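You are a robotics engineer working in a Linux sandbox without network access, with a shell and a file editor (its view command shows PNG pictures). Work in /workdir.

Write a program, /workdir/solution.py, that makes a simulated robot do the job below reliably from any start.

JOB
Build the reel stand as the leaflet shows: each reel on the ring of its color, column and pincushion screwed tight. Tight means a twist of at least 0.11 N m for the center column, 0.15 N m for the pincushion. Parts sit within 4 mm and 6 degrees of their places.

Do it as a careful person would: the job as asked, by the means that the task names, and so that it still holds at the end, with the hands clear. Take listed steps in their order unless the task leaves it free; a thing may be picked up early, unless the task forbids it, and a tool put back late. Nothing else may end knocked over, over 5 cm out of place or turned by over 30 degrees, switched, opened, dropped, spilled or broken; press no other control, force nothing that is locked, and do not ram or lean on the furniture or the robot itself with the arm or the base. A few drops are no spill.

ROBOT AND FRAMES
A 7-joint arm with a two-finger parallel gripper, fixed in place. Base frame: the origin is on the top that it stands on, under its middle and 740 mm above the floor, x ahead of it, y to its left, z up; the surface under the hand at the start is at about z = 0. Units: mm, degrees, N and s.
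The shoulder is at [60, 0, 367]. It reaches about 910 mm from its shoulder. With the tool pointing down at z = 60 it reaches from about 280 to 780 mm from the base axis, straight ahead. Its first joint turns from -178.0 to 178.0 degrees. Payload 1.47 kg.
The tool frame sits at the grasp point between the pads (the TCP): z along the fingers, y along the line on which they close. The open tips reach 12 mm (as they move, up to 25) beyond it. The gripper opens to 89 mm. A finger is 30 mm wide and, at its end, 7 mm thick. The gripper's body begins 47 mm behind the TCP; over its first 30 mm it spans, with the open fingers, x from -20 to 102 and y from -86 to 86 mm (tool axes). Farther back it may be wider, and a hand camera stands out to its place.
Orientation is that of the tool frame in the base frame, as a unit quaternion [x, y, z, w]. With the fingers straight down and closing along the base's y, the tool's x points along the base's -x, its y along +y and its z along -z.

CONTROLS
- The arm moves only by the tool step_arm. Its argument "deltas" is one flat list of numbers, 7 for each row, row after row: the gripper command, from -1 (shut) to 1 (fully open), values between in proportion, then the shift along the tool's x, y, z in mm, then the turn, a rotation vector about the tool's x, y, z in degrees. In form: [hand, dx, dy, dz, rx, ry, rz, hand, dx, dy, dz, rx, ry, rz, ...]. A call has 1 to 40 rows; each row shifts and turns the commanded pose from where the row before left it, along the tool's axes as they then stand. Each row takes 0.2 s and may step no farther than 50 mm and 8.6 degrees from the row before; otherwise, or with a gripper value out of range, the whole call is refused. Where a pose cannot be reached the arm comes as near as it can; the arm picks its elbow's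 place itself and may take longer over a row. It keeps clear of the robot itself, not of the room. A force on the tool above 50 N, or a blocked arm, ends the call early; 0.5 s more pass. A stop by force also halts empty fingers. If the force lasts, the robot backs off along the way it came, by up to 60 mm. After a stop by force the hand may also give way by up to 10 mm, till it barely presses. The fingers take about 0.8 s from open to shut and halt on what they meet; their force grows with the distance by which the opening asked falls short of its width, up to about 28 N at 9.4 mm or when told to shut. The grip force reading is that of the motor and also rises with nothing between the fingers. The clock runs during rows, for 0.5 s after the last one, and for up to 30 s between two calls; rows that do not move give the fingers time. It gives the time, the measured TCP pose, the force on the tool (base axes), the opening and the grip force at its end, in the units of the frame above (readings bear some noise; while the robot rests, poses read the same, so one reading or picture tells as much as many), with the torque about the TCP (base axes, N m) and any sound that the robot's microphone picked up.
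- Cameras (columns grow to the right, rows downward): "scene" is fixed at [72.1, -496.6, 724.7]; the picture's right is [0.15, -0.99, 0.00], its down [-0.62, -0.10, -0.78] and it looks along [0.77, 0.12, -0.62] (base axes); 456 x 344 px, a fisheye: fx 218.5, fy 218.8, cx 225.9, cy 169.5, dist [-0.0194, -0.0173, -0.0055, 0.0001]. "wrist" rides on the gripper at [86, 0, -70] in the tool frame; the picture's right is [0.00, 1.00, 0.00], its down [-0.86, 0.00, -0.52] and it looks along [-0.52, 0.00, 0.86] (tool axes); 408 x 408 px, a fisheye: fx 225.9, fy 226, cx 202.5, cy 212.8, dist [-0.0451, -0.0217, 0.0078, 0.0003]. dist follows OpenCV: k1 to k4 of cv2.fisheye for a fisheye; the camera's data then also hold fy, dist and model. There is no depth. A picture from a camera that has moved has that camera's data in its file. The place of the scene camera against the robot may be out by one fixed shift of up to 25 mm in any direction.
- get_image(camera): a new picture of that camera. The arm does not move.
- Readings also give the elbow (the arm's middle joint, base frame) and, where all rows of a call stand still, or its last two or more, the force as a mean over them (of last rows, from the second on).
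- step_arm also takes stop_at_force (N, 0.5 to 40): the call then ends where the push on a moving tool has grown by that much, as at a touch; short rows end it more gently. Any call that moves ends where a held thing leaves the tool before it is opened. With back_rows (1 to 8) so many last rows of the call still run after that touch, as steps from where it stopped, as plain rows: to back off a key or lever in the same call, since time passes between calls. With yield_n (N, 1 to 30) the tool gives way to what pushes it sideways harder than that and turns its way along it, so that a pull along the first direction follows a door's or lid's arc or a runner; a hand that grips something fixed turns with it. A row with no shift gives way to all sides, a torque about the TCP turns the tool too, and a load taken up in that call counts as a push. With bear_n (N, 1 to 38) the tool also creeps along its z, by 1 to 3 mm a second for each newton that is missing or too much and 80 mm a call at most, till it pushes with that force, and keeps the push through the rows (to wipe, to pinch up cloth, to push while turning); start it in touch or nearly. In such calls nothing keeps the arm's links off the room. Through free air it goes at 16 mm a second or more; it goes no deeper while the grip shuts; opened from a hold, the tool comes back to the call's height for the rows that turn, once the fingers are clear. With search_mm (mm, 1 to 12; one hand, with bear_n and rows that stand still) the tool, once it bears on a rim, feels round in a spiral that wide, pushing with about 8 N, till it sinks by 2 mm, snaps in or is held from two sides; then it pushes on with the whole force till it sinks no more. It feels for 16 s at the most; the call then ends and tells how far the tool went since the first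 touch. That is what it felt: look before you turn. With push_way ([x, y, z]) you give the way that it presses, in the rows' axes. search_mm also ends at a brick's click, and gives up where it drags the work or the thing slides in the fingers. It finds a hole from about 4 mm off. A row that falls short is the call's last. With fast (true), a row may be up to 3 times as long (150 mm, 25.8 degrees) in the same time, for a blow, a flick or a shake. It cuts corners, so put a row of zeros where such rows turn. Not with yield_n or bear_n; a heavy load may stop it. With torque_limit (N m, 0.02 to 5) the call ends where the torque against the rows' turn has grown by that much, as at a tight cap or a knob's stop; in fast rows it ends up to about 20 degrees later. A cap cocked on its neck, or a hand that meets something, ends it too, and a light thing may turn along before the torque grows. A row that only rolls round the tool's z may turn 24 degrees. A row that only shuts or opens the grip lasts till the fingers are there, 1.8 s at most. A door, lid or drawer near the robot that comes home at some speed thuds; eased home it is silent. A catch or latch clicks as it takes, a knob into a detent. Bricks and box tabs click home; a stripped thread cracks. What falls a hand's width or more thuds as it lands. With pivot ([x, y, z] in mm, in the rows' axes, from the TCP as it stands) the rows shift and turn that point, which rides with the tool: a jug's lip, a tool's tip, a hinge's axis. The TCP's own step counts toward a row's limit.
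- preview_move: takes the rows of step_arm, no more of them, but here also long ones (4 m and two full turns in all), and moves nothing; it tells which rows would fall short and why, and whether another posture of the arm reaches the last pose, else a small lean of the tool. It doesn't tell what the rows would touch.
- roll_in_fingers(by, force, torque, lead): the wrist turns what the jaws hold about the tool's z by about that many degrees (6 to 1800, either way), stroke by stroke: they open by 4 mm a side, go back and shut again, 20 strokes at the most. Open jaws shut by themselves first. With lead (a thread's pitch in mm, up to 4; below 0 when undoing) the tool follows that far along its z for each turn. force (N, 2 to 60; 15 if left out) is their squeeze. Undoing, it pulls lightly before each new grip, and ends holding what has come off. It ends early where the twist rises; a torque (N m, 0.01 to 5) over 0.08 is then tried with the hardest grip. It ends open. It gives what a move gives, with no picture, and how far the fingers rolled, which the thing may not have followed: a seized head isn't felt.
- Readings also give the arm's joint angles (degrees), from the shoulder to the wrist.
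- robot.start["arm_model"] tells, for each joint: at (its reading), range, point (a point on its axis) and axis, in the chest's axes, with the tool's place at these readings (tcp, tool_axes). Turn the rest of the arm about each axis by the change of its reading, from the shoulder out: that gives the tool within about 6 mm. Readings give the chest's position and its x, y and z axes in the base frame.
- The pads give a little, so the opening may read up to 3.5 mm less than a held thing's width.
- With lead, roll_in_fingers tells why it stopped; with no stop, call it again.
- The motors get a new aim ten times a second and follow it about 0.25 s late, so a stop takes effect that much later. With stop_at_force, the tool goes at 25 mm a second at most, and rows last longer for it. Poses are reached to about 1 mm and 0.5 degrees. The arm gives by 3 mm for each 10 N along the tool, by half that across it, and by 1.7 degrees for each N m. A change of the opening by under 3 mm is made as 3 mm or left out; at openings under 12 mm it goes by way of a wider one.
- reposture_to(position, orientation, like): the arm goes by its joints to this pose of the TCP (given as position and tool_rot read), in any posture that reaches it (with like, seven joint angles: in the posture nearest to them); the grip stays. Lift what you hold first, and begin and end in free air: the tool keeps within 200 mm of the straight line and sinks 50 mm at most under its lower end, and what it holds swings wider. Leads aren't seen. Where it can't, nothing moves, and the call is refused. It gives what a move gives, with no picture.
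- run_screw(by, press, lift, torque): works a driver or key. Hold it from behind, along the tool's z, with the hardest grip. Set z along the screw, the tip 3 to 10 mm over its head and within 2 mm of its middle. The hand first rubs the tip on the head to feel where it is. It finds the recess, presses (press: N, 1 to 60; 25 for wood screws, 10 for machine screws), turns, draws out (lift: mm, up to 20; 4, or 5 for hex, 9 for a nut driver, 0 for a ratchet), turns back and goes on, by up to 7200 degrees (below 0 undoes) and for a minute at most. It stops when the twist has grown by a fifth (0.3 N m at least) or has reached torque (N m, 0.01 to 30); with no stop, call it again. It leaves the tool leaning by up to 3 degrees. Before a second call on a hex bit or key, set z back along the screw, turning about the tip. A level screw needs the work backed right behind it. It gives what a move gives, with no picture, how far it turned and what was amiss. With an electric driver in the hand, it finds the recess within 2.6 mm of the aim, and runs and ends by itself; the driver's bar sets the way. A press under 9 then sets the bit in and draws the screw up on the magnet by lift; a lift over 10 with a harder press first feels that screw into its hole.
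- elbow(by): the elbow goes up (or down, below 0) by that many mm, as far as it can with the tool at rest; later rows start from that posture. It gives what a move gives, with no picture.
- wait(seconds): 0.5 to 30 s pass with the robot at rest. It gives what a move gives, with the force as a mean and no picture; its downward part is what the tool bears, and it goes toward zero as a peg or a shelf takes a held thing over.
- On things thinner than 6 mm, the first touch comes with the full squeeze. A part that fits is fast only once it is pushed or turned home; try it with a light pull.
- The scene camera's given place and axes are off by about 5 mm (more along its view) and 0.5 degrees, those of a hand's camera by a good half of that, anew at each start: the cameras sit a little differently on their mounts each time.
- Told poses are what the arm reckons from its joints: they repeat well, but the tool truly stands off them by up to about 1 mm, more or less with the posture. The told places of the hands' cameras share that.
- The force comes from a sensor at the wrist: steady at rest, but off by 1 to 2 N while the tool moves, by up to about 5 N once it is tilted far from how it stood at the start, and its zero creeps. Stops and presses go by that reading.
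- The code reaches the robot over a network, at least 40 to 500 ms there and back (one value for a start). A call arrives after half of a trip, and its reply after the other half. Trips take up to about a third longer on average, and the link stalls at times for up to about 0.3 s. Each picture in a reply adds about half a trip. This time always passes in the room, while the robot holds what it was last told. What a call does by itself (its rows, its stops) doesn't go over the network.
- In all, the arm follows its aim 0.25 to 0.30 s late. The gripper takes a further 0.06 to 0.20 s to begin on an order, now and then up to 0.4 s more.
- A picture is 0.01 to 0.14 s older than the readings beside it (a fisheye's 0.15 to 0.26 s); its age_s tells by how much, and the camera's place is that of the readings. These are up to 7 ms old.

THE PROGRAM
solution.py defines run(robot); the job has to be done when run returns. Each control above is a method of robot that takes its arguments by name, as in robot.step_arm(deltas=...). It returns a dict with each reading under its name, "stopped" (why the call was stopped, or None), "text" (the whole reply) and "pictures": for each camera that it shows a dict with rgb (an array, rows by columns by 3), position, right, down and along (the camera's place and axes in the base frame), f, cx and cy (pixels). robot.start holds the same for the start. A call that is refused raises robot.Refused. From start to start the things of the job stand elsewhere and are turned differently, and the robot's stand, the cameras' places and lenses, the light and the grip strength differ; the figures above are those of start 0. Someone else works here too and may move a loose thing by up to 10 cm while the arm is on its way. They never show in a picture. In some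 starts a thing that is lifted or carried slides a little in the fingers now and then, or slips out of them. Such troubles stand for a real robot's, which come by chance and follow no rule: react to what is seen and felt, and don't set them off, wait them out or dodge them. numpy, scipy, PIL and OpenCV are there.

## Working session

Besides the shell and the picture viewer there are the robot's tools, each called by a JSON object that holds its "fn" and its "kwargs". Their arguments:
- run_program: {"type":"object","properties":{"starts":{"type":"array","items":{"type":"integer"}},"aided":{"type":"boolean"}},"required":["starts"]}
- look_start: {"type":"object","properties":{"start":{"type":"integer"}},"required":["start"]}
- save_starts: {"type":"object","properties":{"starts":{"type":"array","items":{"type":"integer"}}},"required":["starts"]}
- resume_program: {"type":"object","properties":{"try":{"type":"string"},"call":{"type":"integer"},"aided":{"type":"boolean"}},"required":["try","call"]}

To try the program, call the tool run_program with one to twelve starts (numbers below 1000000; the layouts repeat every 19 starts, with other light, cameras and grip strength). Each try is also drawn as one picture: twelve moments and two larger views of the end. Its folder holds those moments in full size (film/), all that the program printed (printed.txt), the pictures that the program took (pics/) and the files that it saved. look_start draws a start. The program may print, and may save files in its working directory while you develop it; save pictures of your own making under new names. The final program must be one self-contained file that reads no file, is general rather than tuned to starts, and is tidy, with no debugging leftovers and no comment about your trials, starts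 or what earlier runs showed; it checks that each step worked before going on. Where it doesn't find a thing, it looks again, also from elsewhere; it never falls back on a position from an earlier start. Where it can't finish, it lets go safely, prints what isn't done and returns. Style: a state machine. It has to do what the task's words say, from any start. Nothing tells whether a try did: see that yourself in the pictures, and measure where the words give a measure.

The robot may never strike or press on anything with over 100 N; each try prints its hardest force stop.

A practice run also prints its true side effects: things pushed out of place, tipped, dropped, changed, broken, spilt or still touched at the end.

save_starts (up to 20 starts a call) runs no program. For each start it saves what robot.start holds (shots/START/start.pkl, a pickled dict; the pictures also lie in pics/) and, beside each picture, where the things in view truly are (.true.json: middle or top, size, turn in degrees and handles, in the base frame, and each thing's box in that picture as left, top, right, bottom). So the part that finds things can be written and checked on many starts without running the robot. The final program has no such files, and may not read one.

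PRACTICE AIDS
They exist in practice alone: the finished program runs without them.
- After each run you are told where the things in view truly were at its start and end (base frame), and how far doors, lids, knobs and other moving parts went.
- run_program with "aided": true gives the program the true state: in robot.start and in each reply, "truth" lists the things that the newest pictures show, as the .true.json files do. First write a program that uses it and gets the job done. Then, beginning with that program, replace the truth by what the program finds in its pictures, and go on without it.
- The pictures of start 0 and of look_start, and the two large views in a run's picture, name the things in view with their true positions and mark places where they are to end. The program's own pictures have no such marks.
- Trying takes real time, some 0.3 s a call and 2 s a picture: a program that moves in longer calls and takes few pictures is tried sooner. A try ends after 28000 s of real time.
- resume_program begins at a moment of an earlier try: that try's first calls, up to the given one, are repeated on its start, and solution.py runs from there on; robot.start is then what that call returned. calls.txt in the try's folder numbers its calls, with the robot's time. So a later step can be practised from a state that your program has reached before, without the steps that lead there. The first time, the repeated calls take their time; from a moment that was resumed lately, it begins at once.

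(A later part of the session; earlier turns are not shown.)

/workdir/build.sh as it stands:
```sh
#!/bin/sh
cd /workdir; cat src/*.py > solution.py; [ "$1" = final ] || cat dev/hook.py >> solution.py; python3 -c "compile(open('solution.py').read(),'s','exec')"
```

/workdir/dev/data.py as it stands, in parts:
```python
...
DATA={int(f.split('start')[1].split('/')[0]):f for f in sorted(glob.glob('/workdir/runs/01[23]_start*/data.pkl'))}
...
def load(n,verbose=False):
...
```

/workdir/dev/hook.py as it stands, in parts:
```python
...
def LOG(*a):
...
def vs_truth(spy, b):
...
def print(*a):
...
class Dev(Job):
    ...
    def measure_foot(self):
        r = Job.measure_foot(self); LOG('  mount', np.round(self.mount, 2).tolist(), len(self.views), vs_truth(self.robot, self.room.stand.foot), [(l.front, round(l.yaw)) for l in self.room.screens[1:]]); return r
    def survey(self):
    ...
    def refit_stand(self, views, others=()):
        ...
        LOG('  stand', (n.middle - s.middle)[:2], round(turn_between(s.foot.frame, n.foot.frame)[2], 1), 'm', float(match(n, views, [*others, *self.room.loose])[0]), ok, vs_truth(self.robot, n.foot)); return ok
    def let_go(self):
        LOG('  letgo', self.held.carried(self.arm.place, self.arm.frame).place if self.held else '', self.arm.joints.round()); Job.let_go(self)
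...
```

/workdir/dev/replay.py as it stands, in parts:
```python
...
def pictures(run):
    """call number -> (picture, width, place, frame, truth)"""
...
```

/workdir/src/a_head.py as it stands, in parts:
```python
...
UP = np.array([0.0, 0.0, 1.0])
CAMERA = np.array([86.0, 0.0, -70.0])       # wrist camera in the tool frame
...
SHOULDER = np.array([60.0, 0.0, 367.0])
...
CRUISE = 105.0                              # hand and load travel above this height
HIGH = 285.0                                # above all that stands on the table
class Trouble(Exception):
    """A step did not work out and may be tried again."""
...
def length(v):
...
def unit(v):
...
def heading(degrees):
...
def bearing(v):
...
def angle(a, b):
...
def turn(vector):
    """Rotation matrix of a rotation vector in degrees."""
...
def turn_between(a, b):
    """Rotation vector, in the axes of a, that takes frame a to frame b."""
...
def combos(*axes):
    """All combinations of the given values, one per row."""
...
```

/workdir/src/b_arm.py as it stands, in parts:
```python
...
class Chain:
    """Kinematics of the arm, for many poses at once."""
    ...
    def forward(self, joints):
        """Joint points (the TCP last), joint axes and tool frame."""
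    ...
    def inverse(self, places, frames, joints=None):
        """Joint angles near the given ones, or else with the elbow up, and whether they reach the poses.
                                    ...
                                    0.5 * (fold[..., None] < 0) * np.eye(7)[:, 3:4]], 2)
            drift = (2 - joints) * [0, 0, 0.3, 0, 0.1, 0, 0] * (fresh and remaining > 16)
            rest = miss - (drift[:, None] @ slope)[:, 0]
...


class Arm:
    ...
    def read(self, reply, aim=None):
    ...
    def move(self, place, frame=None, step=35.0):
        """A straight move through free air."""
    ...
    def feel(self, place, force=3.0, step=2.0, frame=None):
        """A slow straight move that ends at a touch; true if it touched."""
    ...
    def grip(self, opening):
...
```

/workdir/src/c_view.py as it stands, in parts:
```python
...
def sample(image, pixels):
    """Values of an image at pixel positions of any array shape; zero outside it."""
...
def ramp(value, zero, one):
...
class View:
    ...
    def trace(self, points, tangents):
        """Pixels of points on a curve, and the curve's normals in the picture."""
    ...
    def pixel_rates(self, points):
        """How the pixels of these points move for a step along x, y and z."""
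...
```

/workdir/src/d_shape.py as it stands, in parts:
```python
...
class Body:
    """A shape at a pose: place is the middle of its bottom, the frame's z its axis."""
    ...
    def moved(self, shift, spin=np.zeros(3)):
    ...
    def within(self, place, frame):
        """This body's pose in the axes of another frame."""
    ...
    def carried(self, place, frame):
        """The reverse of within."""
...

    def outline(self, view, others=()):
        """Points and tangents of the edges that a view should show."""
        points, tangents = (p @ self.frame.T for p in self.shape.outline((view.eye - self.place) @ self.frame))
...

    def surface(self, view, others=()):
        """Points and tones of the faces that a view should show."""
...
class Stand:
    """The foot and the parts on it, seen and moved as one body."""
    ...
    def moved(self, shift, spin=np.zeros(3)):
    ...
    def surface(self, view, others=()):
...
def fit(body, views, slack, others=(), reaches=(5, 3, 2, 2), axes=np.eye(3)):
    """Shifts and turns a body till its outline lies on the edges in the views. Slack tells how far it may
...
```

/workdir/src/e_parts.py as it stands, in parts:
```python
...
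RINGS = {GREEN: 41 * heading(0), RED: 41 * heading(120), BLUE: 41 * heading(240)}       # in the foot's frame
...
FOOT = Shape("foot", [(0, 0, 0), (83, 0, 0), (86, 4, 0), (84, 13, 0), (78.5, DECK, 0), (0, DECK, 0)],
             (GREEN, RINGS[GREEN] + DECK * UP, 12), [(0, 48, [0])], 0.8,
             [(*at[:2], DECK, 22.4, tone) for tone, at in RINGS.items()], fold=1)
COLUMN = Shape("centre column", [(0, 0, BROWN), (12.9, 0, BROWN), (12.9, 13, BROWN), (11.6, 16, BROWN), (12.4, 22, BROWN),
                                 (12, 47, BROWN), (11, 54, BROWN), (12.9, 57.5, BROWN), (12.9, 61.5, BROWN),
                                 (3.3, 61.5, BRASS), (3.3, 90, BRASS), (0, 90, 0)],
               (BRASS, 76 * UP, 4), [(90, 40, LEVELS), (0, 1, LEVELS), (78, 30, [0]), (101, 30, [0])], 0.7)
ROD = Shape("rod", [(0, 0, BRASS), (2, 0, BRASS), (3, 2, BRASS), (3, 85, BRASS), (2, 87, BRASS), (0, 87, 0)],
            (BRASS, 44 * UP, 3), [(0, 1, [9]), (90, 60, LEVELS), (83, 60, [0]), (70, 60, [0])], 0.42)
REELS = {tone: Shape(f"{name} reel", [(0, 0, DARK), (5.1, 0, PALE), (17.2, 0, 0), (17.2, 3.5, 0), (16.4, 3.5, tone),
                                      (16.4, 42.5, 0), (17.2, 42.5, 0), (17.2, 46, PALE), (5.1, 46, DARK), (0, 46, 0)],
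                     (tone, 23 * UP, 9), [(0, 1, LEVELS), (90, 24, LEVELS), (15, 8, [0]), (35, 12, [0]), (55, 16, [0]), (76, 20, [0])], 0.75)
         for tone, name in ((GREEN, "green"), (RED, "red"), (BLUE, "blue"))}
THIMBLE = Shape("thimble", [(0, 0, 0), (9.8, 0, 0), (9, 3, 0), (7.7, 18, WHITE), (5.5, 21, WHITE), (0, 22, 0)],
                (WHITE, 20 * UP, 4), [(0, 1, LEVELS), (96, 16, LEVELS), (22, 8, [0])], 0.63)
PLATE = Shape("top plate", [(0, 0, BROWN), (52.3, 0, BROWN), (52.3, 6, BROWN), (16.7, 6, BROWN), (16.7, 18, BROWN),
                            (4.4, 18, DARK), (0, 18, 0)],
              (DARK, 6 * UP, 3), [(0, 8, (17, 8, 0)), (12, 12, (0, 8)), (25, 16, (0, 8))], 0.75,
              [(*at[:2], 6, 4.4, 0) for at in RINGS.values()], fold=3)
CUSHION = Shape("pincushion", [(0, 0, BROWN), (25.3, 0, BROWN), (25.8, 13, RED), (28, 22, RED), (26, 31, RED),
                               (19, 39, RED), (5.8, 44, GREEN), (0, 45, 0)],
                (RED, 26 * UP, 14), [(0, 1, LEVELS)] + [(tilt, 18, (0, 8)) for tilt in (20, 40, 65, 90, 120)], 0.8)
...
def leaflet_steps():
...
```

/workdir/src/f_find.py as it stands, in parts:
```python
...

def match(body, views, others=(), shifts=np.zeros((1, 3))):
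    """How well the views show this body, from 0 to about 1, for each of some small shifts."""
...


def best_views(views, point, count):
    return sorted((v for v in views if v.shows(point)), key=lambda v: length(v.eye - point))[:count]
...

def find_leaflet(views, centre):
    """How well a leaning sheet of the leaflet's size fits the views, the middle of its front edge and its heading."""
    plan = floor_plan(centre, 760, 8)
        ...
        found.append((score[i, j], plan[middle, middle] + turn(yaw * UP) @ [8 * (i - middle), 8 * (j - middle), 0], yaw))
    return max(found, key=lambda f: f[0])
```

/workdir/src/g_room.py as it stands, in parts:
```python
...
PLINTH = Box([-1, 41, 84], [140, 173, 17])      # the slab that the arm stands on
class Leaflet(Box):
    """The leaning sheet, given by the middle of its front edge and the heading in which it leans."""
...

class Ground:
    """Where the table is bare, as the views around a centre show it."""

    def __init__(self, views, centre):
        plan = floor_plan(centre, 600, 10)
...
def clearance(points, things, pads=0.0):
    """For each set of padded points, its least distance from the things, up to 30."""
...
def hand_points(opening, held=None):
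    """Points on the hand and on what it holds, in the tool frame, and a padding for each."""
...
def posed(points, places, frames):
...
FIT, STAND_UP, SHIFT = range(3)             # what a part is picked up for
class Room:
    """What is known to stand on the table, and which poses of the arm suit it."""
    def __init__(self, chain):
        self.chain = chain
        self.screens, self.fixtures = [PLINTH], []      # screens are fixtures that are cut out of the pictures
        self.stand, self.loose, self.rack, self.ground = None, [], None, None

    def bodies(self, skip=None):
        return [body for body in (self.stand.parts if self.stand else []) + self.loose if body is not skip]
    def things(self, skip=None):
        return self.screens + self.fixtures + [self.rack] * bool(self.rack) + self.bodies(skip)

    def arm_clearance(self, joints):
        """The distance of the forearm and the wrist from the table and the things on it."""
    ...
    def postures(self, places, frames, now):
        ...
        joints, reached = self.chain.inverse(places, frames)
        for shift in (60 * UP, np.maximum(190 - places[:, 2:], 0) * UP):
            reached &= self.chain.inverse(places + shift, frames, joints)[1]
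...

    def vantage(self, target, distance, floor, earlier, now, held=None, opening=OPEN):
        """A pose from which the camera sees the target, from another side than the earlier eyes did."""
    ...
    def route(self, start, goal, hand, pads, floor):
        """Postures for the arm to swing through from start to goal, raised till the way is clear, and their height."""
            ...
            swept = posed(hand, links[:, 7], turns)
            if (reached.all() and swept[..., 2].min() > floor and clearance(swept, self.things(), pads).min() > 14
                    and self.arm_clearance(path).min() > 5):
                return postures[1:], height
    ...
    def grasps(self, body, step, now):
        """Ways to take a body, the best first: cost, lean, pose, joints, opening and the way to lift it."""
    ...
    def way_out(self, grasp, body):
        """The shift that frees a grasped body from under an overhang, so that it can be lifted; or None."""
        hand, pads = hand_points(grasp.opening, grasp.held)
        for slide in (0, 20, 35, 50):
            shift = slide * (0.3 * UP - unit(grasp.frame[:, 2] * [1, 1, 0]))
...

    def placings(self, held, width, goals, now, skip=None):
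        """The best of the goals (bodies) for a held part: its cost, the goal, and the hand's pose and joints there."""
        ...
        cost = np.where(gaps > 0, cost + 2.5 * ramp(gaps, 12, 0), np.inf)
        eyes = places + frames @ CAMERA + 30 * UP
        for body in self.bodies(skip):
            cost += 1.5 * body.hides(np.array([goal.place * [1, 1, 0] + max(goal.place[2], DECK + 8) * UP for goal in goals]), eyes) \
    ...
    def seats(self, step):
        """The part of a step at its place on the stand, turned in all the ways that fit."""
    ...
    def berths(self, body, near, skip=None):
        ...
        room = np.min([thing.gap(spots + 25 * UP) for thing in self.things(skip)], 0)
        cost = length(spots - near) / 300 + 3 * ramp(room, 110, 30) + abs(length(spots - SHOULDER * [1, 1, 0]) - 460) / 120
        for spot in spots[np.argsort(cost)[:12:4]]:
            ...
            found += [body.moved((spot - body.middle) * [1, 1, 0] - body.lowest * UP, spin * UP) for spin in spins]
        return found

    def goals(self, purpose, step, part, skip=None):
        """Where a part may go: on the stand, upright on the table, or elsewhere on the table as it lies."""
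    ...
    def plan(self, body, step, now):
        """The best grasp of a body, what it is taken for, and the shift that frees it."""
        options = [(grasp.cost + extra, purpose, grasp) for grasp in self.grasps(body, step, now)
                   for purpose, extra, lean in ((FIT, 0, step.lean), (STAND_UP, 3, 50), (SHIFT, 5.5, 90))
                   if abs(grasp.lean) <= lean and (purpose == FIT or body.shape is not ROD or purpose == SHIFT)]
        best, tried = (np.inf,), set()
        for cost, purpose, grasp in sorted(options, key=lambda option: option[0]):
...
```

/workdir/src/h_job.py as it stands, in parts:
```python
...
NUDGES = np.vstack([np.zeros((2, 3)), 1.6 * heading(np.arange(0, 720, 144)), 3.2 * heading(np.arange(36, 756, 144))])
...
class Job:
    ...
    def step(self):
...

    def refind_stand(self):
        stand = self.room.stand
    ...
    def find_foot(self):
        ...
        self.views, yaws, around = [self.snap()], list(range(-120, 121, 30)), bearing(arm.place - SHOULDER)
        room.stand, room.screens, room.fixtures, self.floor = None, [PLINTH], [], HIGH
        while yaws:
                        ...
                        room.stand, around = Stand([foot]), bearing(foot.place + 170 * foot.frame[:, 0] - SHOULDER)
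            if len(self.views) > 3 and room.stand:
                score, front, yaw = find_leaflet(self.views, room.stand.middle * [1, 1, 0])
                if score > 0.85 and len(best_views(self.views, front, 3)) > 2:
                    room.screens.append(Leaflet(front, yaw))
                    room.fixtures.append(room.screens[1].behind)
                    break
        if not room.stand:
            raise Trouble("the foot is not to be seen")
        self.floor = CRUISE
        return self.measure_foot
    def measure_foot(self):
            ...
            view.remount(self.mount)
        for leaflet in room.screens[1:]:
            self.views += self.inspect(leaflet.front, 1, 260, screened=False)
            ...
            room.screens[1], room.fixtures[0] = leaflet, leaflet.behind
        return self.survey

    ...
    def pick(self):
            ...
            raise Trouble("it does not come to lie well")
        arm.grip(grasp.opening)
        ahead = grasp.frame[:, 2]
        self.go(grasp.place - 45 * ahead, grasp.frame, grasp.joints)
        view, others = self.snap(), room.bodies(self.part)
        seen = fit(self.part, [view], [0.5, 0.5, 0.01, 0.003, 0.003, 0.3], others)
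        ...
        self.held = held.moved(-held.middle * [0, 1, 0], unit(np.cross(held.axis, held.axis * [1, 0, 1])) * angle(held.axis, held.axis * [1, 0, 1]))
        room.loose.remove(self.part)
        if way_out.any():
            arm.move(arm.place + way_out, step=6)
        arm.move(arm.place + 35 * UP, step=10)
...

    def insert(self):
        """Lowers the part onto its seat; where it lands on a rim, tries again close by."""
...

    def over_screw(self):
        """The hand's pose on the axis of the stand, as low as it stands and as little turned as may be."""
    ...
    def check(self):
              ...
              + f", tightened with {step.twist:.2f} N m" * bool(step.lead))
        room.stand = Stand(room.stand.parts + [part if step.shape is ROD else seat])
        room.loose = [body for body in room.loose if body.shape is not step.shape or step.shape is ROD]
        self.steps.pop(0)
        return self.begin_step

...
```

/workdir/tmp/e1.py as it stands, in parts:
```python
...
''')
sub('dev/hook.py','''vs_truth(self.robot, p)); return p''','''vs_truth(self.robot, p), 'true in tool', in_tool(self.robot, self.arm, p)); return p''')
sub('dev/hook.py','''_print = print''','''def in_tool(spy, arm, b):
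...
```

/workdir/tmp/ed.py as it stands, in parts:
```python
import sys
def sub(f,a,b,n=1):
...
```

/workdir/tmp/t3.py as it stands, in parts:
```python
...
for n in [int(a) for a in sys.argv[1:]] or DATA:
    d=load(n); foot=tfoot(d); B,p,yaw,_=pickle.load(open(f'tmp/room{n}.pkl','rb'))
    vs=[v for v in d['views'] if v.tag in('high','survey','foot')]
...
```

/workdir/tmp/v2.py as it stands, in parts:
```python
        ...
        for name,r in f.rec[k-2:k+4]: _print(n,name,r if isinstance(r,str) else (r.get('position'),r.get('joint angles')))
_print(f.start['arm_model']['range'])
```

```bash
cd /workdir; export OMP_NUM_THREADS=1 OPENBLAS_NUM_THREADS=1; cat > tmp/e3.py <<'E'
from ed import *
between('f_find','def match(','def best_views','''def edge_match(body, views, others=(), shifts=np.zeros((1, 3))):
    """How well the edges in the views follow a body's outline, up to 1, for each of some small shifts."""
    total, count = np.zeros(len(shifts)), 12
    for view in views:
        points, tangents = body.outline(view, others)
        pixels, normals = view.trace(points, tangents)
        doubled = np.stack([normals[:, 0] ** 2 - normals[:, 1] ** 2, 2 * normals.prod(1)], 1)
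        grain = sample(view.soft_grain, pixels + np.tensordot(shifts, view.pixel_rates(points), (1, 1)))
        total, count = total + (grain * doubled).sum((1, 2)), count + len(pixels)
    return total / count


def match(body, views, others=(), shifts=np.zeros((1, 3))):
    """How well the views show a body's edges and colours, from 0 to about 1, for each of some small shifts."""
    tones = {}
    for view in views:
        points, expected = body.surface(view, others)
        pixels = view.pixels(points) + np.tensordot(shifts, view.pixel_rates(points), (1, 1))
        for tone in set(expected):
            tones.setdefault(tone, []).append(sample(view.tones[tone], pixels[:, expected == tone]))
    shares = {tone: np.hstack(found).mean(1) for tone, found in tones.items()}
    colour = (shares.get(body.shape.cue[0], 0) + np.mean(list(shares.values()) or [0], 0)) / 2
    return 0.75 * edge_match(body, views, others, shifts) + 0.45 * colour


''')
s=open('/workdir/src/f_find.py').read(); i=s.index('def find_leaflet'); fl=s[i:]; open('/workdir/src/f_find.py','w').write(s[:i])
fl=fl.replace('''"""How well a leaning sheet of the leaflet's size fits the views, the middle of its front edge and its heading."""''','''"""The leaning sheet of the leaflet's size that best fits the paper in the views."""''')
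fl=fl.replace('''    return max(found, key=lambda f: f[0])
''','''    return Leaflet(*max(found, key=lambda f: f[0])[1:]).fitted(views)
''')
sub('g_room','class Ground:',fl.rstrip('\n')+'\n\n\nclass Ground:')
sub('g_room','''    def outline(self, view, others=()):
        corners''','''    def fitted(self, views):
        leaflet = self
        for _ in range(2):
            leaflet = fit(leaflet, views, [8, 8, 0.01, 0.003, 0.003, 2], reaches=(9, 6, 3, 2))
        return leaflet

    def outline(self, view, others=()):
        corners''')
between('h_job','''            if len(self.views) > 3 and room.stand:''','''        self.floor = CRUISE''','''            if len(self.views) > 3 and room.stand:
                leaflet = find_leaflet(self.views, room.stand.middle * [1, 1, 0])
                if edge_match(leaflet, self.views)[0] > 0.6 and len(best_views(self.views, leaflet.front, 2)) > 1:
                    room.leaflet = leaflet
                    break
        if not room.leaflet:
            raise Trouble(f"the {'leaflet' if room.stand else 'foot'} is not to be seen")
''')
sub('h_job','room.stand, room.screens, room.fixtures, self.floor = None, [PLINTH], [], HIGH','room.stand, room.leaflet, self.floor = None, None, HIGH')
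between('h_job','''        for leaflet in room.screens[1:]:''','''        return self.survey''','''        self.views += self.inspect(room.leaflet.front, 1, 260, screened=False)
        room.leaflet = room.leaflet.fitted(self.views)
''')
between('g_room','''        self.screens, self.fixtures = ''','''    def bodies''','''        self.stand = self.leaflet = self.rack = self.ground = None
        self.loose = []
        self.failed = []                    # poses of the hand that did not work out

    @property
    def screens(self):
        """The fixed things that are cut out of the pictures."""
        return [PLINTH] + [self.leaflet] * bool(self.leaflet)

''')
sub('g_room','''        return self.screens + self.fixtures + [self.rack] * bool(self.rack) + self.bodies(skip)''','''        fixed = [thing for thing in (self.leaflet and self.leaflet.behind, self.rack) if thing]
        return self.screens + fixed + self.bodies(skip)''')
sub('dev/hook.py','room.screens[1:]','room.screens[1:]')
between('g_room','''        for shift in (60 * UP''','''    def vantage''','''        cost = abs(joints - now).max(1) / 200 + (joints[:, 6] / 140) ** 8 + abs(joints[:, 4]) / 120
        for rise in (0, 60, np.maximum(190 - places[:, 2:], 0)):
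            raised, reaches = self.chain.inverse(places + rise * UP, frames, joints)
            reached &= reaches
            cost += (ramp(raised[:, 3], 166, 178) + ramp(raised[:, 3], 60, 30)) / 2 + abs(raised[:, 2]) / 60
        for place, frame in self.failed:
            cost += 4 * (length(places - place) < 30) * ramp(length(turn_between(frame, frames)), 30, 10)
        return joints, np.where(reached & (self.arm_clearance(joints) > 8), cost, np.inf)

''')
sub('b_arm','(fresh and remaining > 16)','(fresh and remaining > 6)')
between('g_room','''        cost = length(spots - near) / 300''','''        return found

    def goals''','''        lies = body.tilt > 60
        cost = length(spots - near) / 400 + 3 * ramp(room, 110, 30)
        cost += abs(length(spots - SHOULDER * [1, 1, 0]) - (560 if lies else 440)) / 80
        for _ in range(3):
            spot = spots[cost.argmin()]
            cost += 3 * (length(spots - spot) < 70)
            spins = np.arange(-30, 31, 15) + bearing(SHOULDER - spot) - bearing(body.axis) if lies else range(0, 360, 20)
            found += [body.moved((spot - body.middle) * [1, 1, 0] - body.lowest * UP, spin * UP) for spin in spins]
''')
E
cd tmp; python3 e3.py; cd ..; cat > tmp/t4.py <<'E'
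import sys; sys.path.insert(0,'dev')
from data import *
chain=Chain(pickle.load(open('shots/0/start.pkl','rb'))['arm_model'])
shapes={s.name:s for s in [FOOT,ROD,COLUMN,PLATE,CUSHION,THIMBLE,*REELS.values()]}
def odd(j): return f'{j.round().astype(int).tolist()}'.replace(' ','') if abs(j[2])>12 or j[3]>173 else ''
def go(room,now,j,hp):
    try: p,h=room.route(now,j,*hp,CRUISE); return f' h{h:.0f}'*int(h>260)
    except Trouble: return ' NOROUTE'
for n in [int(a) for a in sys.argv[1:]] or DATA:
    B,p,yaw,spots=pickle.load(open(f'tmp/room{n}.pkl','rb')); B=[Body(shapes[a],b,c) for a,b,c in B]
    room=Room(chain); room.stand=Stand(B[:1]); room.loose=B[1:]; room.ground=Ground.__new__(Ground); room.ground.__dict__=spots
    room.leaflet=Leaflet(p,yaw); line=f'{n}/L{n%19}'; t0=time.time(); now=np.array([0,0,0,130,0,50,0.])
    for st in leaflet_steps():
        body=[b for b in room.loose if b.shape is st.shape][0]; line+=' | '+st.name[:3]
        for again in range(4):
            try:
                _,_,now=room.vantage(body.middle,170,CRUISE,[],now); line+=' v'*bool(odd(now))+odd(now)
                g,purpose,shift=room.plan(body,st,now)
            except Trouble as e: line+=f' {e}'; break
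            line+=go(room,now,g.joints,hand_points(g.opening))
            room.loose.remove(body)
            c,goal,pl,fr,j=room.placings(g.held,st.width,room.goals(purpose,st,g.held.carried(g.place,g.frame)),g.joints)
            line+=f' {"FUS"[purpose]}{g.lean:.0f}/{g.cost:.1f}{odd(g.joints)}>{c:.1f}{odd(j)}' if purpose or g.lean or g.cost>2 or c>2 else ''
            line+=go(room,g.joints,j,hand_points(st.width,g.held)); now=j
            if purpose==FIT: room.stand=Stand(room.stand.parts+[goal.moved((st.home-st.rest)*UP)]); break
            body=goal; room.loose.append(body)
    print(line,round(time.time()-t0),flush=True)
E
(python3 tmp/t4.py 40 50 39 41 42 43 45 > tmp/o1.txt 2>&1 &  python3 tmp/t4.py 47 49 51 52 53 55 57 > tmp/o2.txt 2>&1; wait); cat tmp/o1.txt tmp/o2.txt
```

```text
40/L2 | cen S60/8.0[-85,27,14,144,70,27,2]>2.9[-56,51,-37,121,-20,1,-113] U-45/5.8[-49,62,-35,127,23,-27,44]>0.6 | rod | rod | rod F-15/1.1>2.7 | gre | red | blu U0/0.1>0.2 U0/0.1>0.0 U0/0.1>0.0 U0/0.1>0.0 | thi U-30/3.4>0.3 U0/0.5>0.0 U0/0.5>0.0 U0/0.5>0.0 | top F0/2.4>2.6[-12,-16,5,176,4,19,-13] | pin U-30/3.4>0.4 F0/0.1>3.0[-11,-23,4,176,3,27,44] 32
50/L12 | cen S-90/4.8>0.2 S-90/3.7>0.0 S-90/3.7>0.0 S-90/3.7>0.0 | rod | rod | rod | gre U-45/8.1>0.8 | red | blu | thi F0/2.6>1.7 | top | pin 16
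39/L1 | cen S-90/5.2>0.4 S-90/3.7>0.0 S-90/3.7>0.0 S-90/3.7>0.0 | rod | rod | rod | gre F15/1.1>1.4[22,26,-14,137,-33,15,101] | red | blu F15/1.6>0.9 | thi F-15/3.6>3.3[36,22,-17,146,-43,12,-62] | top F0/2.3>0.9 | pin 14
41/L3 | cen S-90/4.2>0.3 h267 U-45/4.0>0.9 NOROUTE | rod | rod | rod | gre | red | blu | thi F-30/4.9>3.1 | top U-15/2.7>0.3 | pin U-15/2.0>0.3 F0/0.1>2.0 18
42/L4 | cen U-45/7.8[-45,39,-13,128,-65,41,156]>0.9 | rod | rod | rod | gre | red | blu U-45/5.6[-64,69,40,100,4,-6,-66]>0.5 | thi F0/3.1[-80,16,1,174,2,-9,69]>2.9 | top | pin 16
43/L5 | cen S-90/9.0>0.8 U-45/5.3[-69,54,-15,129,24,-39,32]>0.8 | rod | rod | rod | gre S-90/4.0>0.1 U-45/6.1[20,54,-16,132,25,-42,34]>0.7 | red F-15/1.1>1.1 | blu | thi U-15/2.8>0.3 U0/0.5>0.0 U0/0.5>0.0 U0/0.5>0.0 | top | pin U-15/1.2>0.3 F0/0.1>2.1 25
45/L7 | cen h351 U-45/4.7[-99,50,21,161,-16,-53,-41]>0.7 | rod | rod | rod | gre S-45/8.3[38,31,-16,152,11,-15,-42]>0.2 F-30/3.8[15,32,22,135,43,16,-104]>1.0 | red | blu | thi F-30/3.8>3.1 | top F0/2.1>1.0 | pin U-15/1.1>0.4 F0/0.1>2.0 18
47/L9 | cen U-45/5.0[-110,47,18,154,-19,-47,-48]>0.7 | rod | rod | rod | gre S-90/4.2>0.2 U-45/5.9[37,60,-35,129,21,-25,45]>0.6 | red | blu | thi F0/2.9>3.0 | top | pin 17
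49/L11 | cen S-90/4.1>0.3 NOROUTE U-45/5.5[39,62,-34,132,24,-30,45]>0.7 | rod | rod | rod | gre S-90/3.8>0.2 S-90/3.9>0.1 S-90/3.9>0.1 S-90/3.9>0.1 | red | blu | thi the hand cannot get at it | top U-15/2.7>0.3 | pin U-30/2.1>0.4 20
51/L13 | cen U-45/4.4>1.4 | rod | rod | rod | gre S75/3.6>2.1[9,43,-13,120,-9,5,-134] U-45/6.4[25,57,-17,129,27,-43,34]>0.7 | red | blu | thi U-15/3.2>0.3 F0/0.8>2.4 | top | pin 19
52/L14 | cen h372 S-75/5.5>0.4 h352 S-90/3.8>0.0 S-90/3.7>0.0 S-90/3.7>0.0 | rod | rod | rod | gre | red | blu U-45/5.3[42,58,24,122,-19,-30,-28]>0.6 | thi U-30/3.6>0.4 U0/0.5>0.0 U0/0.5>0.0 U0/0.5>0.0 | top U-15/3.0>0.4 | pin U-30/4.6>0.7 22
53/L15 | cen S75/8.1>1.7[111,48,-18,106,-44,28,-100] U-45/6.1[123,66,-20,124,32,-51,36]>0.8 | rod F-60/6.4[128,56,-21,106,0,-7,35]>0.6 | rod | rod | gre U-45/6.6>0.8 | red | blu | thi F-30/4.1>3.1 | top F0/3.2[-3,11,2,174,1,-5,37]>0.9 | pin F0/2.2[29,16,2,174,2,-11,47]>1.8 16
55/L17 | cen S90/3.9>2.5 U-45/6.0[-138,63,37,131,-19,-29,-50]>0.6 | rod | rod | rod | gre | red | blu | thi F-30/3.9>3.2 | top F0/2.4>1.0 | pin 15
57/L0 | cen U-45/8.3>0.7 | rod | rod | rod | gre | red | blu F-15/2.1>0.6 | thi F0/1.4>2.2 | top U15/2.5>0.5 | pin 15
```

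```bash
cd /workdir; export OMP_NUM_THREADS=1 OPENBLAS_NUM_THREADS=1; cat > tmp/e4.py <<'E'
from ed import *
between('g_room','''        options = [(grasp.cost + extra''','''        best, tried''','''        upright = Body(step.shape, step.grips[0] * UP, turn([180, 0, 0]))
        again = 1.5 + min(self.placings(upright, step.width, self.seats(step), now, body)[0], 5)
        purposes = [(FIT, 0, step.lean), (STAND_UP, again, 50 if body.shape is not ROD else -1), (SHIFT, again + 7, 90)]
        options = [(grasp.cost + extra, purpose, grasp) for grasp in self.grasps(body, step, now)
                   for purpose, extra, lean in purposes if abs(grasp.lean) <= lean]
''')
sub('g_room','''        eyes = places + frames @ CAMERA + 30 * UP
''','''        cost += [(goal.tilt > 60) * angle(goal.axis, (SHOULDER - goal.place) * [1, 1, 0]) / 40 for goal in goals]
        eyes = places + frames @ CAMERA + 30 * UP
''')
E
cd tmp; python3 e4.py; cd ..; cat > tmp/t6.py <<'E'
src=open('tmp/t4.py').read()
src=src.replace("except Trouble: return ' NOROUTE'","""except Trouble:
        print('NOROUTE',now,j); hand,pads=hp; self=room
        postures = np.linspace(now, j, int((abs(j - now) / [45, 45, 45, 45, 90, 50, 150]).max()) + 2)
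        points, _, frames = self.chain.forward(postures); print(points[:,7])
        for height in np.arange(points[[0, -1], 7, 2].min(), 520, 40):
            postures, reached = self.chain.inverse(np.maximum(points[:, 7], [-np.inf, -np.inf, height]), frames, postures)
            path = np.linspace(postures[:-1], postures[1:], 12).reshape(-1, 7)
            links, _, turns = self.chain.forward(path); swept = posed(hand, links[:, 7], turns)
            print(round(height),reached,swept[..., 2].min().round(),[clearance(swept, [t], pads).min().round() for t in self.things()[:3]],self.arm_clearance(path).min().round())
        return ' NOROUTE'""")
src=src.replace("except Trouble as e: line+=f' {e}'; break","except Trouble as e: line+=f' {e}'; print([(b.shape.name,b.middle) for b in room.loose],len(room.grasps(body,st,now)),len(np.array(room.ground.spots))); break")
exec(src)
E
(python3 tmp/t6.py 41 > tmp/o1.txt 2>&1 &  python3 tmp/t6.py 49 > tmp/o2.txt 2>&1; wait); cat tmp/o1.txt tmp/o2.txt
```

```text
41/L3 | cen U-45/8.2>0.9 | rod | rod | rod | gre | red | blu | thi F-30/4.9>3.1 | top U-15/2.7>0.3 | pin U-15/2.0>0.3 F0/0.1>2.0 18
NOROUTE [-57.21  20.4   -1.05 160.31   1.25  -1.18  38.92] [-11.86  41.4    0.44 114.07  -0.71  23.93   0.51]
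[[ 216.03 -259.18   33.8 ]
 [ 404.47 -240.81   26.29]
 [ 574.14 -103.62   26.73]]
27 [ True  True  True] -1.0 [np.float64(30.0), np.float64(-13.0), np.float64(9.0)] -25.0
67 [ True  True  True] 40.0 [np.float64(30.0), np.float64(-13.0), np.float64(9.0)] -6.0
107 [ True  True  True] 80.0 [np.float64(30.0), np.float64(-13.0), np.float64(9.0)] 14.0
147 [ True  True  True] 120.0 [np.float64(30.0), np.float64(-13.0), np.float64(9.0)] 30.0
187 [ True  True  True] 160.0 [np.float64(30.0), np.float64(-13.0), np.float64(9.0)] 30.0
227 [ True  True  True] 200.0 [np.float64(30.0), np.float64(-8.0), np.float64(9.0)] 30.0
267 [ True  True  True] 240.0 [np.float64(30.0), np.float64(1.0), np.float64(10.0)] 30.0
307 [ True  True  True] 280.0 [np.float64(30.0), np.float64(23.0), np.float64(10.0)] 30.0
347 [ True  True  True] 320.0 [np.float64(30.0), np.float64(30.0), np.float64(10.0)] 30.0
387 [ True  True  True] 360.0 [np.float64(30.0), np.float64(30.0), np.float64(10.0)] 30.0
427 [ True  True  True] 400.0 [np.float64(30.0), np.float64(30.0), np.float64(10.0)] 30.0
467 [ True  True  True] 440.0 [np.float64(30.0), np.float64(30.0), np.float64(10.0)] 30.0
507 [ True  True  True] 480.0 [np.float64(30.0), np.float64(30.0), np.float64(10.0)] 30.0
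[('pincushion', array([212.43, -55.12,  30.5 ])), ('top plate', array([ 180.42, -172.63,   26.  ])), ('thimble', array([153., -89.,  19.]))] 8 709
49/L11 | cen S-90/4.1>0.3 NOROUTE U-45/5.7>0.8 | rod | rod | rod | gre U-45/6.5[54,61,-34,99,-60,19,131]>0.8 | red | blu | thi the hand cannot get at it | top U-15/2.7>0.3 | pin U-30/2.1>0.4 21
```

```bash
cd /workdir; export OMP_NUM_THREADS=1 OPENBLAS_NUM_THREADS=1; cat > tmp/t7.py <<'E'
import sys; sys.path.insert(0,'dev')
from data import *
chain=Chain(pickle.load(open('shots/0/start.pkl','rb'))['arm_model'])
shapes={s.name:s for s in [FOOT,ROD,COLUMN,PLATE,CUSHION,THIMBLE,*REELS.values()]}
B,p,yaw,spots=pickle.load(open(f'tmp/room49.pkl','rb')); B=[Body(shapes[a],b,c) for a,b,c in B]
room=Room(chain); room.stand=Stand(B[:1]); room.loose=[b for b in B if b.shape in (PLATE,CUSHION,THIMBLE)]; room.ground=Ground.__new__(Ground); room.ground.__dict__=spots
room.leaflet=Leaflet(p,yaw); now=np.array([0,0,0,130,0,50,0.])
st=leaflet_steps()[7]; body=[b for b in room.loose if b.shape is THIMBLE][0]
for g in room.grasps(body,st,now):
    hand,pads=hand_points(g.opening,g.held); out=[]
    for slide in (0,20,35,50):
        shift = slide * (0.3 * UP - unit(g.frame[:, 2] * [1, 1, 0]))
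        points = g.place + (shift + np.outer(np.arange(10, 100, 15), UP))[:, None] + hand @ g.frame.T
        out.append([int(clearance(points,[t],pads).min()) for t in [PLINTH]+[b for b in room.loose if b is not body]])
    print(round(g.cost,1),g.lean,g.place,g.frame[:,2],g.joints.round(),g.opening,room.way_out(g,body),out)
E
python3 tmp/t7.py
```

```text
4.9 -30.0 [153.   -89.    39.08] [-0.5   0.   -0.87] [-24.  14.  -6. 170. -32.  26.   2.] 32.9 None [[-11, 15, 11], [8, 5, 8], [23, -3, 11], [30, -11, 17]]
5.1 -30.0 [153.   -89.    39.08] [-0.5   0.   -0.87] [-24.  14.  -6. 170. -32.  26.   2.] 32.9 None [[-11, 15, 11], [8, 5, 8], [23, -3, 11], [30, -11, 17]]
5.6 -30.0 [153.   -89.    39.08] [-0.49  0.09 -0.87] [-28.  15.  -5. 169. -24.  26.   1.] 32.9 None [[-13, 10, 12], [4, 3, 6], [19, -3, 8], [30, -6, 12]]
5.6 -30.0 [153.   -89.    39.08] [-0.5   0.   -0.87] [-24.  14.  -6. 170. -32.  26.   2.] 25.9 None [[-11, 16, 13], [8, 5, 12], [23, -2, 14], [30, -9, 19]]
5.8 -30.0 [153.   -89.    39.08] [-0.49  0.09 -0.87] [-28.  15.  -5. 169. -24.  26.   1.] 32.9 None [[-13, 10, 12], [4, 3, 6], [19, -3, 8], [30, -6, 12]]
5.8 -30.0 [153.   -89.    39.08] [-0.5   0.   -0.87] [-24.  14.  -6. 170. -32.  26.   2.] 25.9 None [[-11, 16, 13], [8, 5, 12], [23, -2, 14], [30, -9, 19]]
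6.5 -30.0 [153.   -89.    39.08] [-0.49  0.09 -0.87] [-28.  15.  -5. 169. -24.  26.   1.] 25.9 None [[-13, 10, 13], [5, 4, 9], [19, -1, 9], [30, -2, 13]]
6.7 -30.0 [153.   -89.    39.08] [-0.49  0.09 -0.87] [-28.  15.  -5. 169. -24.  26.   1.] 25.9 None [[-13, 10, 13], [5, 4, 9], [19, -1, 9], [30, -2, 13]]
```

```bash
cd /workdir; export OMP_NUM_THREADS=1 OPENBLAS_NUM_THREADS=1; cat > tmp/e5.py <<'E'
from ed import *
between('g_room','''        for slide in (0, 20, 35, 50):''','''    def placings''','''        points, rises = grasp.place + hand @ grasp.frame.T, np.outer(np.arange(10, 100, 15), UP)[:, None]
        if clearance(points + rises, [PLINTH], pads).min() > 4:
            return np.zeros(3)
        slides, ways = combos((12, 20, 30, 45), bearing(-grasp.frame[:, 2]) + np.array([-30, 0, 30])).T
        shifts = slides[:, None] * (heading(ways) + 0.3 * UP)
        gaps = [clearance(points + shift + rises, self.things(body), pads).min() for shift in shifts]
        return shifts[np.argmax(gaps)] if max(gaps) > 2 else None

''')
sub('g_room','''            if (reached.all() and swept[..., 2].min() > floor and clearance(swept, self.things(), pads).min() > 14
                    and self.arm_clearance(path).min() > 5):''','''            gaps = clearance(swept, self.things(), pads)
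            if (reached.all() and swept[..., 2].min() > floor and self.arm_clearance(path).min() > 5
                    and gaps.min() > np.clip(gaps[[0, -1]].min() - 1, 14 - 10 * (height > HIGH), 14)):''')
sub('h_job','''    def refind_stand(self):''','''    def refit_rods(self, views, others=()):
        """Finds how the rods lean in their holes."""
        foot, *parts = self.room.stand.parts
        for k, rod in enumerate(parts):
            if rod.shape is ROD:
                rest = [foot, *parts[:k], *parts[k + 1:], *others]
                hole = min((foot.place + foot.frame @ at + 10 * UP for at in RINGS.values()), key=lambda h: length(h - rod.place))
                leans = [Body(ROD, hole, turn(lean)) for lean in combos(*[np.arange(-4.5, 5, 1.5)] * 2, [0]) if length(lean) < 5]
                rod = max(leans, key=lambda body: match(body, views, rest)[0] - 0.01 * body.tilt)
                parts[k] = fit(rod, views, [0.3, 0.3, 0.05, 0.5, 0.5, 0.01], rest, (2, 2))
        self.room.stand = Stand([foot, *parts])

    def refind_stand(self):''')
between('h_job','''    def insert(self):''','''    def over_screw''','''    def lower(self, goal, mouth):
        """Lowers the held part from over its mouth toward its goal, and returns how far above that it stops."""
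        arm, step = self.arm, self.step
        depth = step.entry - step.rest
        legs = [mouth + (depth - 12) * UP, 0.7 * mouth + 20 * UP] if depth > 50 else []
        if not any(arm.feel(self.hold_at(goal, leg)[0], 3, 3) for leg in legs):
            arm.feel(self.hold_at(goal, (0 if legs else mouth) - 3 * UP)[0], 3, 2)
        for way in range(0, 1100, 137):
            above = self.held.carried(arm.place, arm.frame).place[2] - step.rest
            if not 4 < above < depth - 20:
                break
            arm.move(self.hold_at(goal, 2.5 * heading(way) + (above + 2) * UP)[0])
            if not arm.feel(self.hold_at(goal, 2.5 * heading(way) + (above - 8) * UP)[0], 3, 2):
                arm.feel(self.hold_at(goal, -3 * UP)[0], 3, 2)
        return above

    def insert(self):
        """Lowers the part onto its seat; where it lands on a rim, tries again close by."""
        arm, room, step = self.arm, self.room, self.step
        depth = step.entry - step.rest
        for attempt, nudge in enumerate(NUDGES):
            if attempt and depth > 25:
                views = self.inspect(room.stand.foot.place + 85 * UP, 2)
                self.refit_stand(views)
                self.refit_rods(views)
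            if not attempt or depth > 25:
                cost, goal, place, frame, joints = room.placings(self.held, step.width, room.seats(step), arm.joints)
                if cost == np.inf:
                    raise Trouble("the hand has no room at the stand")
                seat = goal.within(room.stand.foot.place, room.stand.foot.frame)
                self.go(place + (depth + 40) * UP, frame, joints)
            goal, mouth = self.line_up(seat, step.entry + 12, nudge)
            if step.lead and (angle(self.held.axis, -UP) > 4 or abs(self.held.place[0]) > 3):
                raise Trouble("it sits askew in the fingers")
            above = self.lower(goal, mouth)
            if arm.width < step.width - 4:
                raise Trouble("it slipped out of the fingers")
            if above < min(4, depth / 2):
                arm.move(arm.place + 0.5 * UP)
                if step.lead:
                    return self.screw
                self.let_go()
                return self.check
            arm.move(arm.place + (depth + 12 - above) * UP, step=10)
        raise Trouble("it does not go on")

''')
sub('h_job','''        room.stand = Stand(room.stand.parts + [part if step.shape is ROD else seat])
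''','''        room.stand = Stand(room.stand.parts + [part if step.shape is ROD else seat])
        if PLATE not in [body.shape for body in room.stand.parts]:
            self.refit_rods(views)
''')
sub('h_job','''        arm.grip(grasp.opening)
        ahead = grasp.frame[:, 2]
''','''        arm.grip(grasp.opening)
        ahead = grasp.frame[:, 2]
        room.failed.append((grasp.place, grasp.frame))
''')
sub('h_job','''        room.loose.remove(self.part)
        if way_out''','''        room.loose.remove(self.part)
        room.failed.pop()
        if way_out''')
sub('dev/hook.py','''    def let_go(self):''','''    def refit_rods(self, views, others=()):
        Job.refit_rods(self, views, others); R = [r for r in self.room.stand.parts if r.shape is ROD]
        if R: LOG('  rods', *[f'{(r.top - r.place)[:2]} {vs_truth(self.robot, r)}' for r in R])
    def lower(self, goal, mouth):
        a = Job.lower(self, goal, mouth); LOG('  lower: mouth', mouth[:2], 'above', float(a)); return a
    def let_go(self):''')
E
cd tmp; python3 e5.py; cd ..; ./build.sh; cat > dev/s.sh <<'E'
#!/bin/sh
# short view of a run's log
for r in "$@"; do for f in /workdir/runs/$r*/log.txt; do echo "== $f" | cut -d/ -f4
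grep -E "^##|REFUSED|lower|Trace|Error|cpu|heard|sound|purpose [12]|passed its|blocked|leav" $f | grep -v "mouth.*above -\?[0-3]\.[0-9]*$" | sed 's/ mm and / /; s/ degrees off//; s/: in place,/ ok/; s/rod for the/rod/; s/^## //; s/  */ /g' | cut -c1-110 | uniq -c | sed 's/^ *1 //; s/^ *//' | tr '\n' ';'; echo; done; done
E
chmod +x dev/s.sh
```

```text
(no output)
```

{"fn": "run_program", "kwargs": {"starts": [35,0,4], "aided": true}}

```text
start 35: the program ran to its end; ended at 1632 s after 1052 calls; force stops 0; side effects: none; picture: runs/019_start35/film.png
truly, at the start (base frame, mm): brass rod middle [330.0, 560.0, 52.0], turned 90.0 degrees; cotton reel middle [232.0, 499.0, 31.0], turned 123.0 degrees; brass rod middle [330.0, 510.0, 52.0], turned 90.0 degrees; cotton reel middle [210.0, 386.0, 17.0], turned 172.0 degrees; brass rod middle [330.0, 460.0, 52.0], turned 90.0 degrees; cotton reel middle [257.0, 640.0, 23.0], turned 167.0 degrees; top plate middle [293.0, -3.0, 26.0], turned -88.0 degrees; thimble middle [219.0, 45.0, 19.0], turned 92.0 degrees; center column middle [377.0, -7.0, 21.0], turned -148.0 degrees; pincushion middle [245.0, 111.0, 31.0], turned 92.0 degrees; stand foot middle [280.0, 280.0, 21.0], turned -90.0 degrees; reel board middle [290.0, 510.0, 16.0], turned -90.0 degrees
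truly, at the end (base frame, mm): cotton reel middle [258.0, 315.0, 49.0], turned 92.0 degrees; cotton reel middle [321.0, 281.0, 49.0], turned 173.0 degrees; top plate middle [280.0, 280.0, 95.0], turned 31.0 degrees; thimble middle [215.0, 281.0, 37.0], turned 103.0 degrees; pincushion middle [280.0, 280.0, 127.0], turned -59.0 degrees; stand foot middle [280.0, 280.0, 21.0], turned -90.0 degrees; reel board middle [290.0, 510.0, 16.0], turned -90.0 degrees; top parts board middle [292.0, 42.0, 9.0], turned -88.0 degrees; stand leaflet middle [567.0, 49.0, 133.0], turned -91.0 degrees; small neck band middle [450.0, 598.0, 2.0], its own corners [[415.0, 518.0, 1.0], [481.0, 518.0, 1.0], [484.0, 519.0, 2.0], [417.0, 518.0, 3.0]], 56% lying open
thimble: the stand has moved
thimble: the hand has no room at the stand
thimble: there is no room to put it down
thimble: it does not go on
pincushion: it has moved
The reel stand is built.

start 0: the program ran to its end; ended at 1173 s after 1065 calls; force stops 0; side effects: none; picture: runs/019_start0/film.png
truly, at the start (base frame, mm): brass rod middle [332.0, -134.0, 52.0], turned 91.0 degrees; cotton reel middle [260.0, -130.0, 31.0], turned 16.0 degrees; cotton reel middle [267.0, -272.0, 31.0], turned -14.0 degrees; cotton reel middle [166.0, -140.0, 23.0], turned 74.0 degrees; top plate middle [288.0, -709.0, 26.0], turned -95.0 degrees; thimble middle [220.0, -653.0, 19.0], turned 85.0 degrees; center column middle [406.0, -541.0, 13.0], turned 12.0 degrees; pincushion middle [253.0, -590.0, 31.0], turned 85.0 degrees; stand foot middle [280.0, -420.0, 21.0], turned -90.0 degrees
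truly, at the end (base frame, mm): brass rod middle [-2.0, -392.0, 3.0], turned 170.0 degrees; cotton reel middle [260.0, -130.0, 31.0], turned 16.0 degrees; brass rod middle [260.0, -384.0, 54.0], turned -9.0 degrees; cotton reel middle [267.0, -272.0, 31.0], turned -14.0 degrees; brass rod middle [321.0, -420.0, 54.0], turned 61.0 degrees; cotton reel middle [166.0, -140.0, 23.0], turned 74.0 degrees; top plate middle [288.0, -709.0, 26.0], turned -95.0 degrees; thimble middle [220.0, -653.0, 19.0], turned 85.0 degrees; center column middle [280.0, -419.0, 71.0], turned 45.0 degrees; pincushion middle [253.0, -590.0, 31.0], turned 85.0 degrees; stand foot middle [280.0, -419.0, 21.0], turned -90.0 degrees
rod for the blue reel: it does not go on
rod for the blue reel: it does not go on
rod for the blue reel: it does not go on
rod for the blue reel: it does not go on
rod for the blue reel: it does not go on
rod for the blue reel: it does not go on
rod for the blue reel: it does not go on
rod for the blue reel: it does not go on
Not done: rod for the blue reel, green reel, red reel, blue reel, thimble, top plate, pincushion.

start 4: the program ran to its end; ended at 1635 s after 1084 calls; force stops 0; side effects: none; picture: runs/019_start4/film.png
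truly, at the start (base frame, mm): brass rod middle [618.0, -338.0, 52.0], turned -1.0 degrees; cotton reel middle [601.0, -181.0, 23.0], turned 60.0 degrees; brass rod middle [568.0, -337.0, 52.0], turned -1.0 degrees; cotton reel middle [456.0, -268.0, 23.0], turned -23.0 degrees; brass rod middle [518.0, -337.0, 52.0], turned -1.0 degrees; cotton reel middle [693.0, -283.0, 17.0], turned 98.0 degrees; top plate middle [56.0, -296.0, 26.0], turned -178.0 degrees; thimble middle [104.0, -223.0, 19.0], turned 2.0 degrees; center column middle [158.0, -410.0, 13.0], turned -63.0 degrees; pincushion middle [170.0, -248.0, 31.0], turned 2.0 degrees; top parts board middle [101.0, -295.0, 9.0], turned -178.0 degrees; stand leaflet middle [125.0, -539.0, 133.0], turned -180.0 degrees; stand foot middle [330.0, -280.0, 21.0], turned 180.0 degrees; orange shorts middle [-195.0, -225.0, 42.0], its own corners (two of the hem, then the upper outer ends) [[-167.0, -177.0, 1.0], [-251.0, -211.0, 1.0], [-219.0, -263.0, 4.0], [-170.0, -262.0, 1.0]], the middle of its top edge [-175.0, -299.0, 2.0], 19% lying open
truly, at the end (base frame, mm): cotton reel middle [365.0, -258.0, 49.0], turned -171.0 degrees; cotton reel middle [331.0, -320.0, 49.0], turned -144.0 degrees; cotton reel middle [294.0, -261.0, 49.0], turned 75.0 degrees; top plate middle [331.0, -280.0, 95.0], turned -180.0 degrees; thimble middle [331.0, -214.0, 37.0], turned -77.0 degrees; pincushion middle [330.0, -280.0, 127.0], turned -44.0 degrees; stand foot middle [330.0, -280.0, 21.0], turned 180.0 degrees; reel board middle [569.0, -297.0, 16.0], turned 179.0 degrees; top parts board middle [101.0, -295.0, 9.0], turned -178.0 degrees; stand leaflet middle [125.0, -539.0, 133.0], turned -180.0 degrees; small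 neck band middle [647.0, -450.0, 2.0], its own corners [[568.0, -415.0, 1.0], [567.0, -481.0, 1.0], [568.0, -484.0, 2.0], [568.0, -418.0, 3.0]], 56% lying open
thimble: something is in the hand's way
thimble: it does not go on
thimble: it does not go on
thimble: the hand has no room at the stand
pincushion: it sits askew in the fingers
pincushion: it sits askew in the fingers
The reel stand is built.
```

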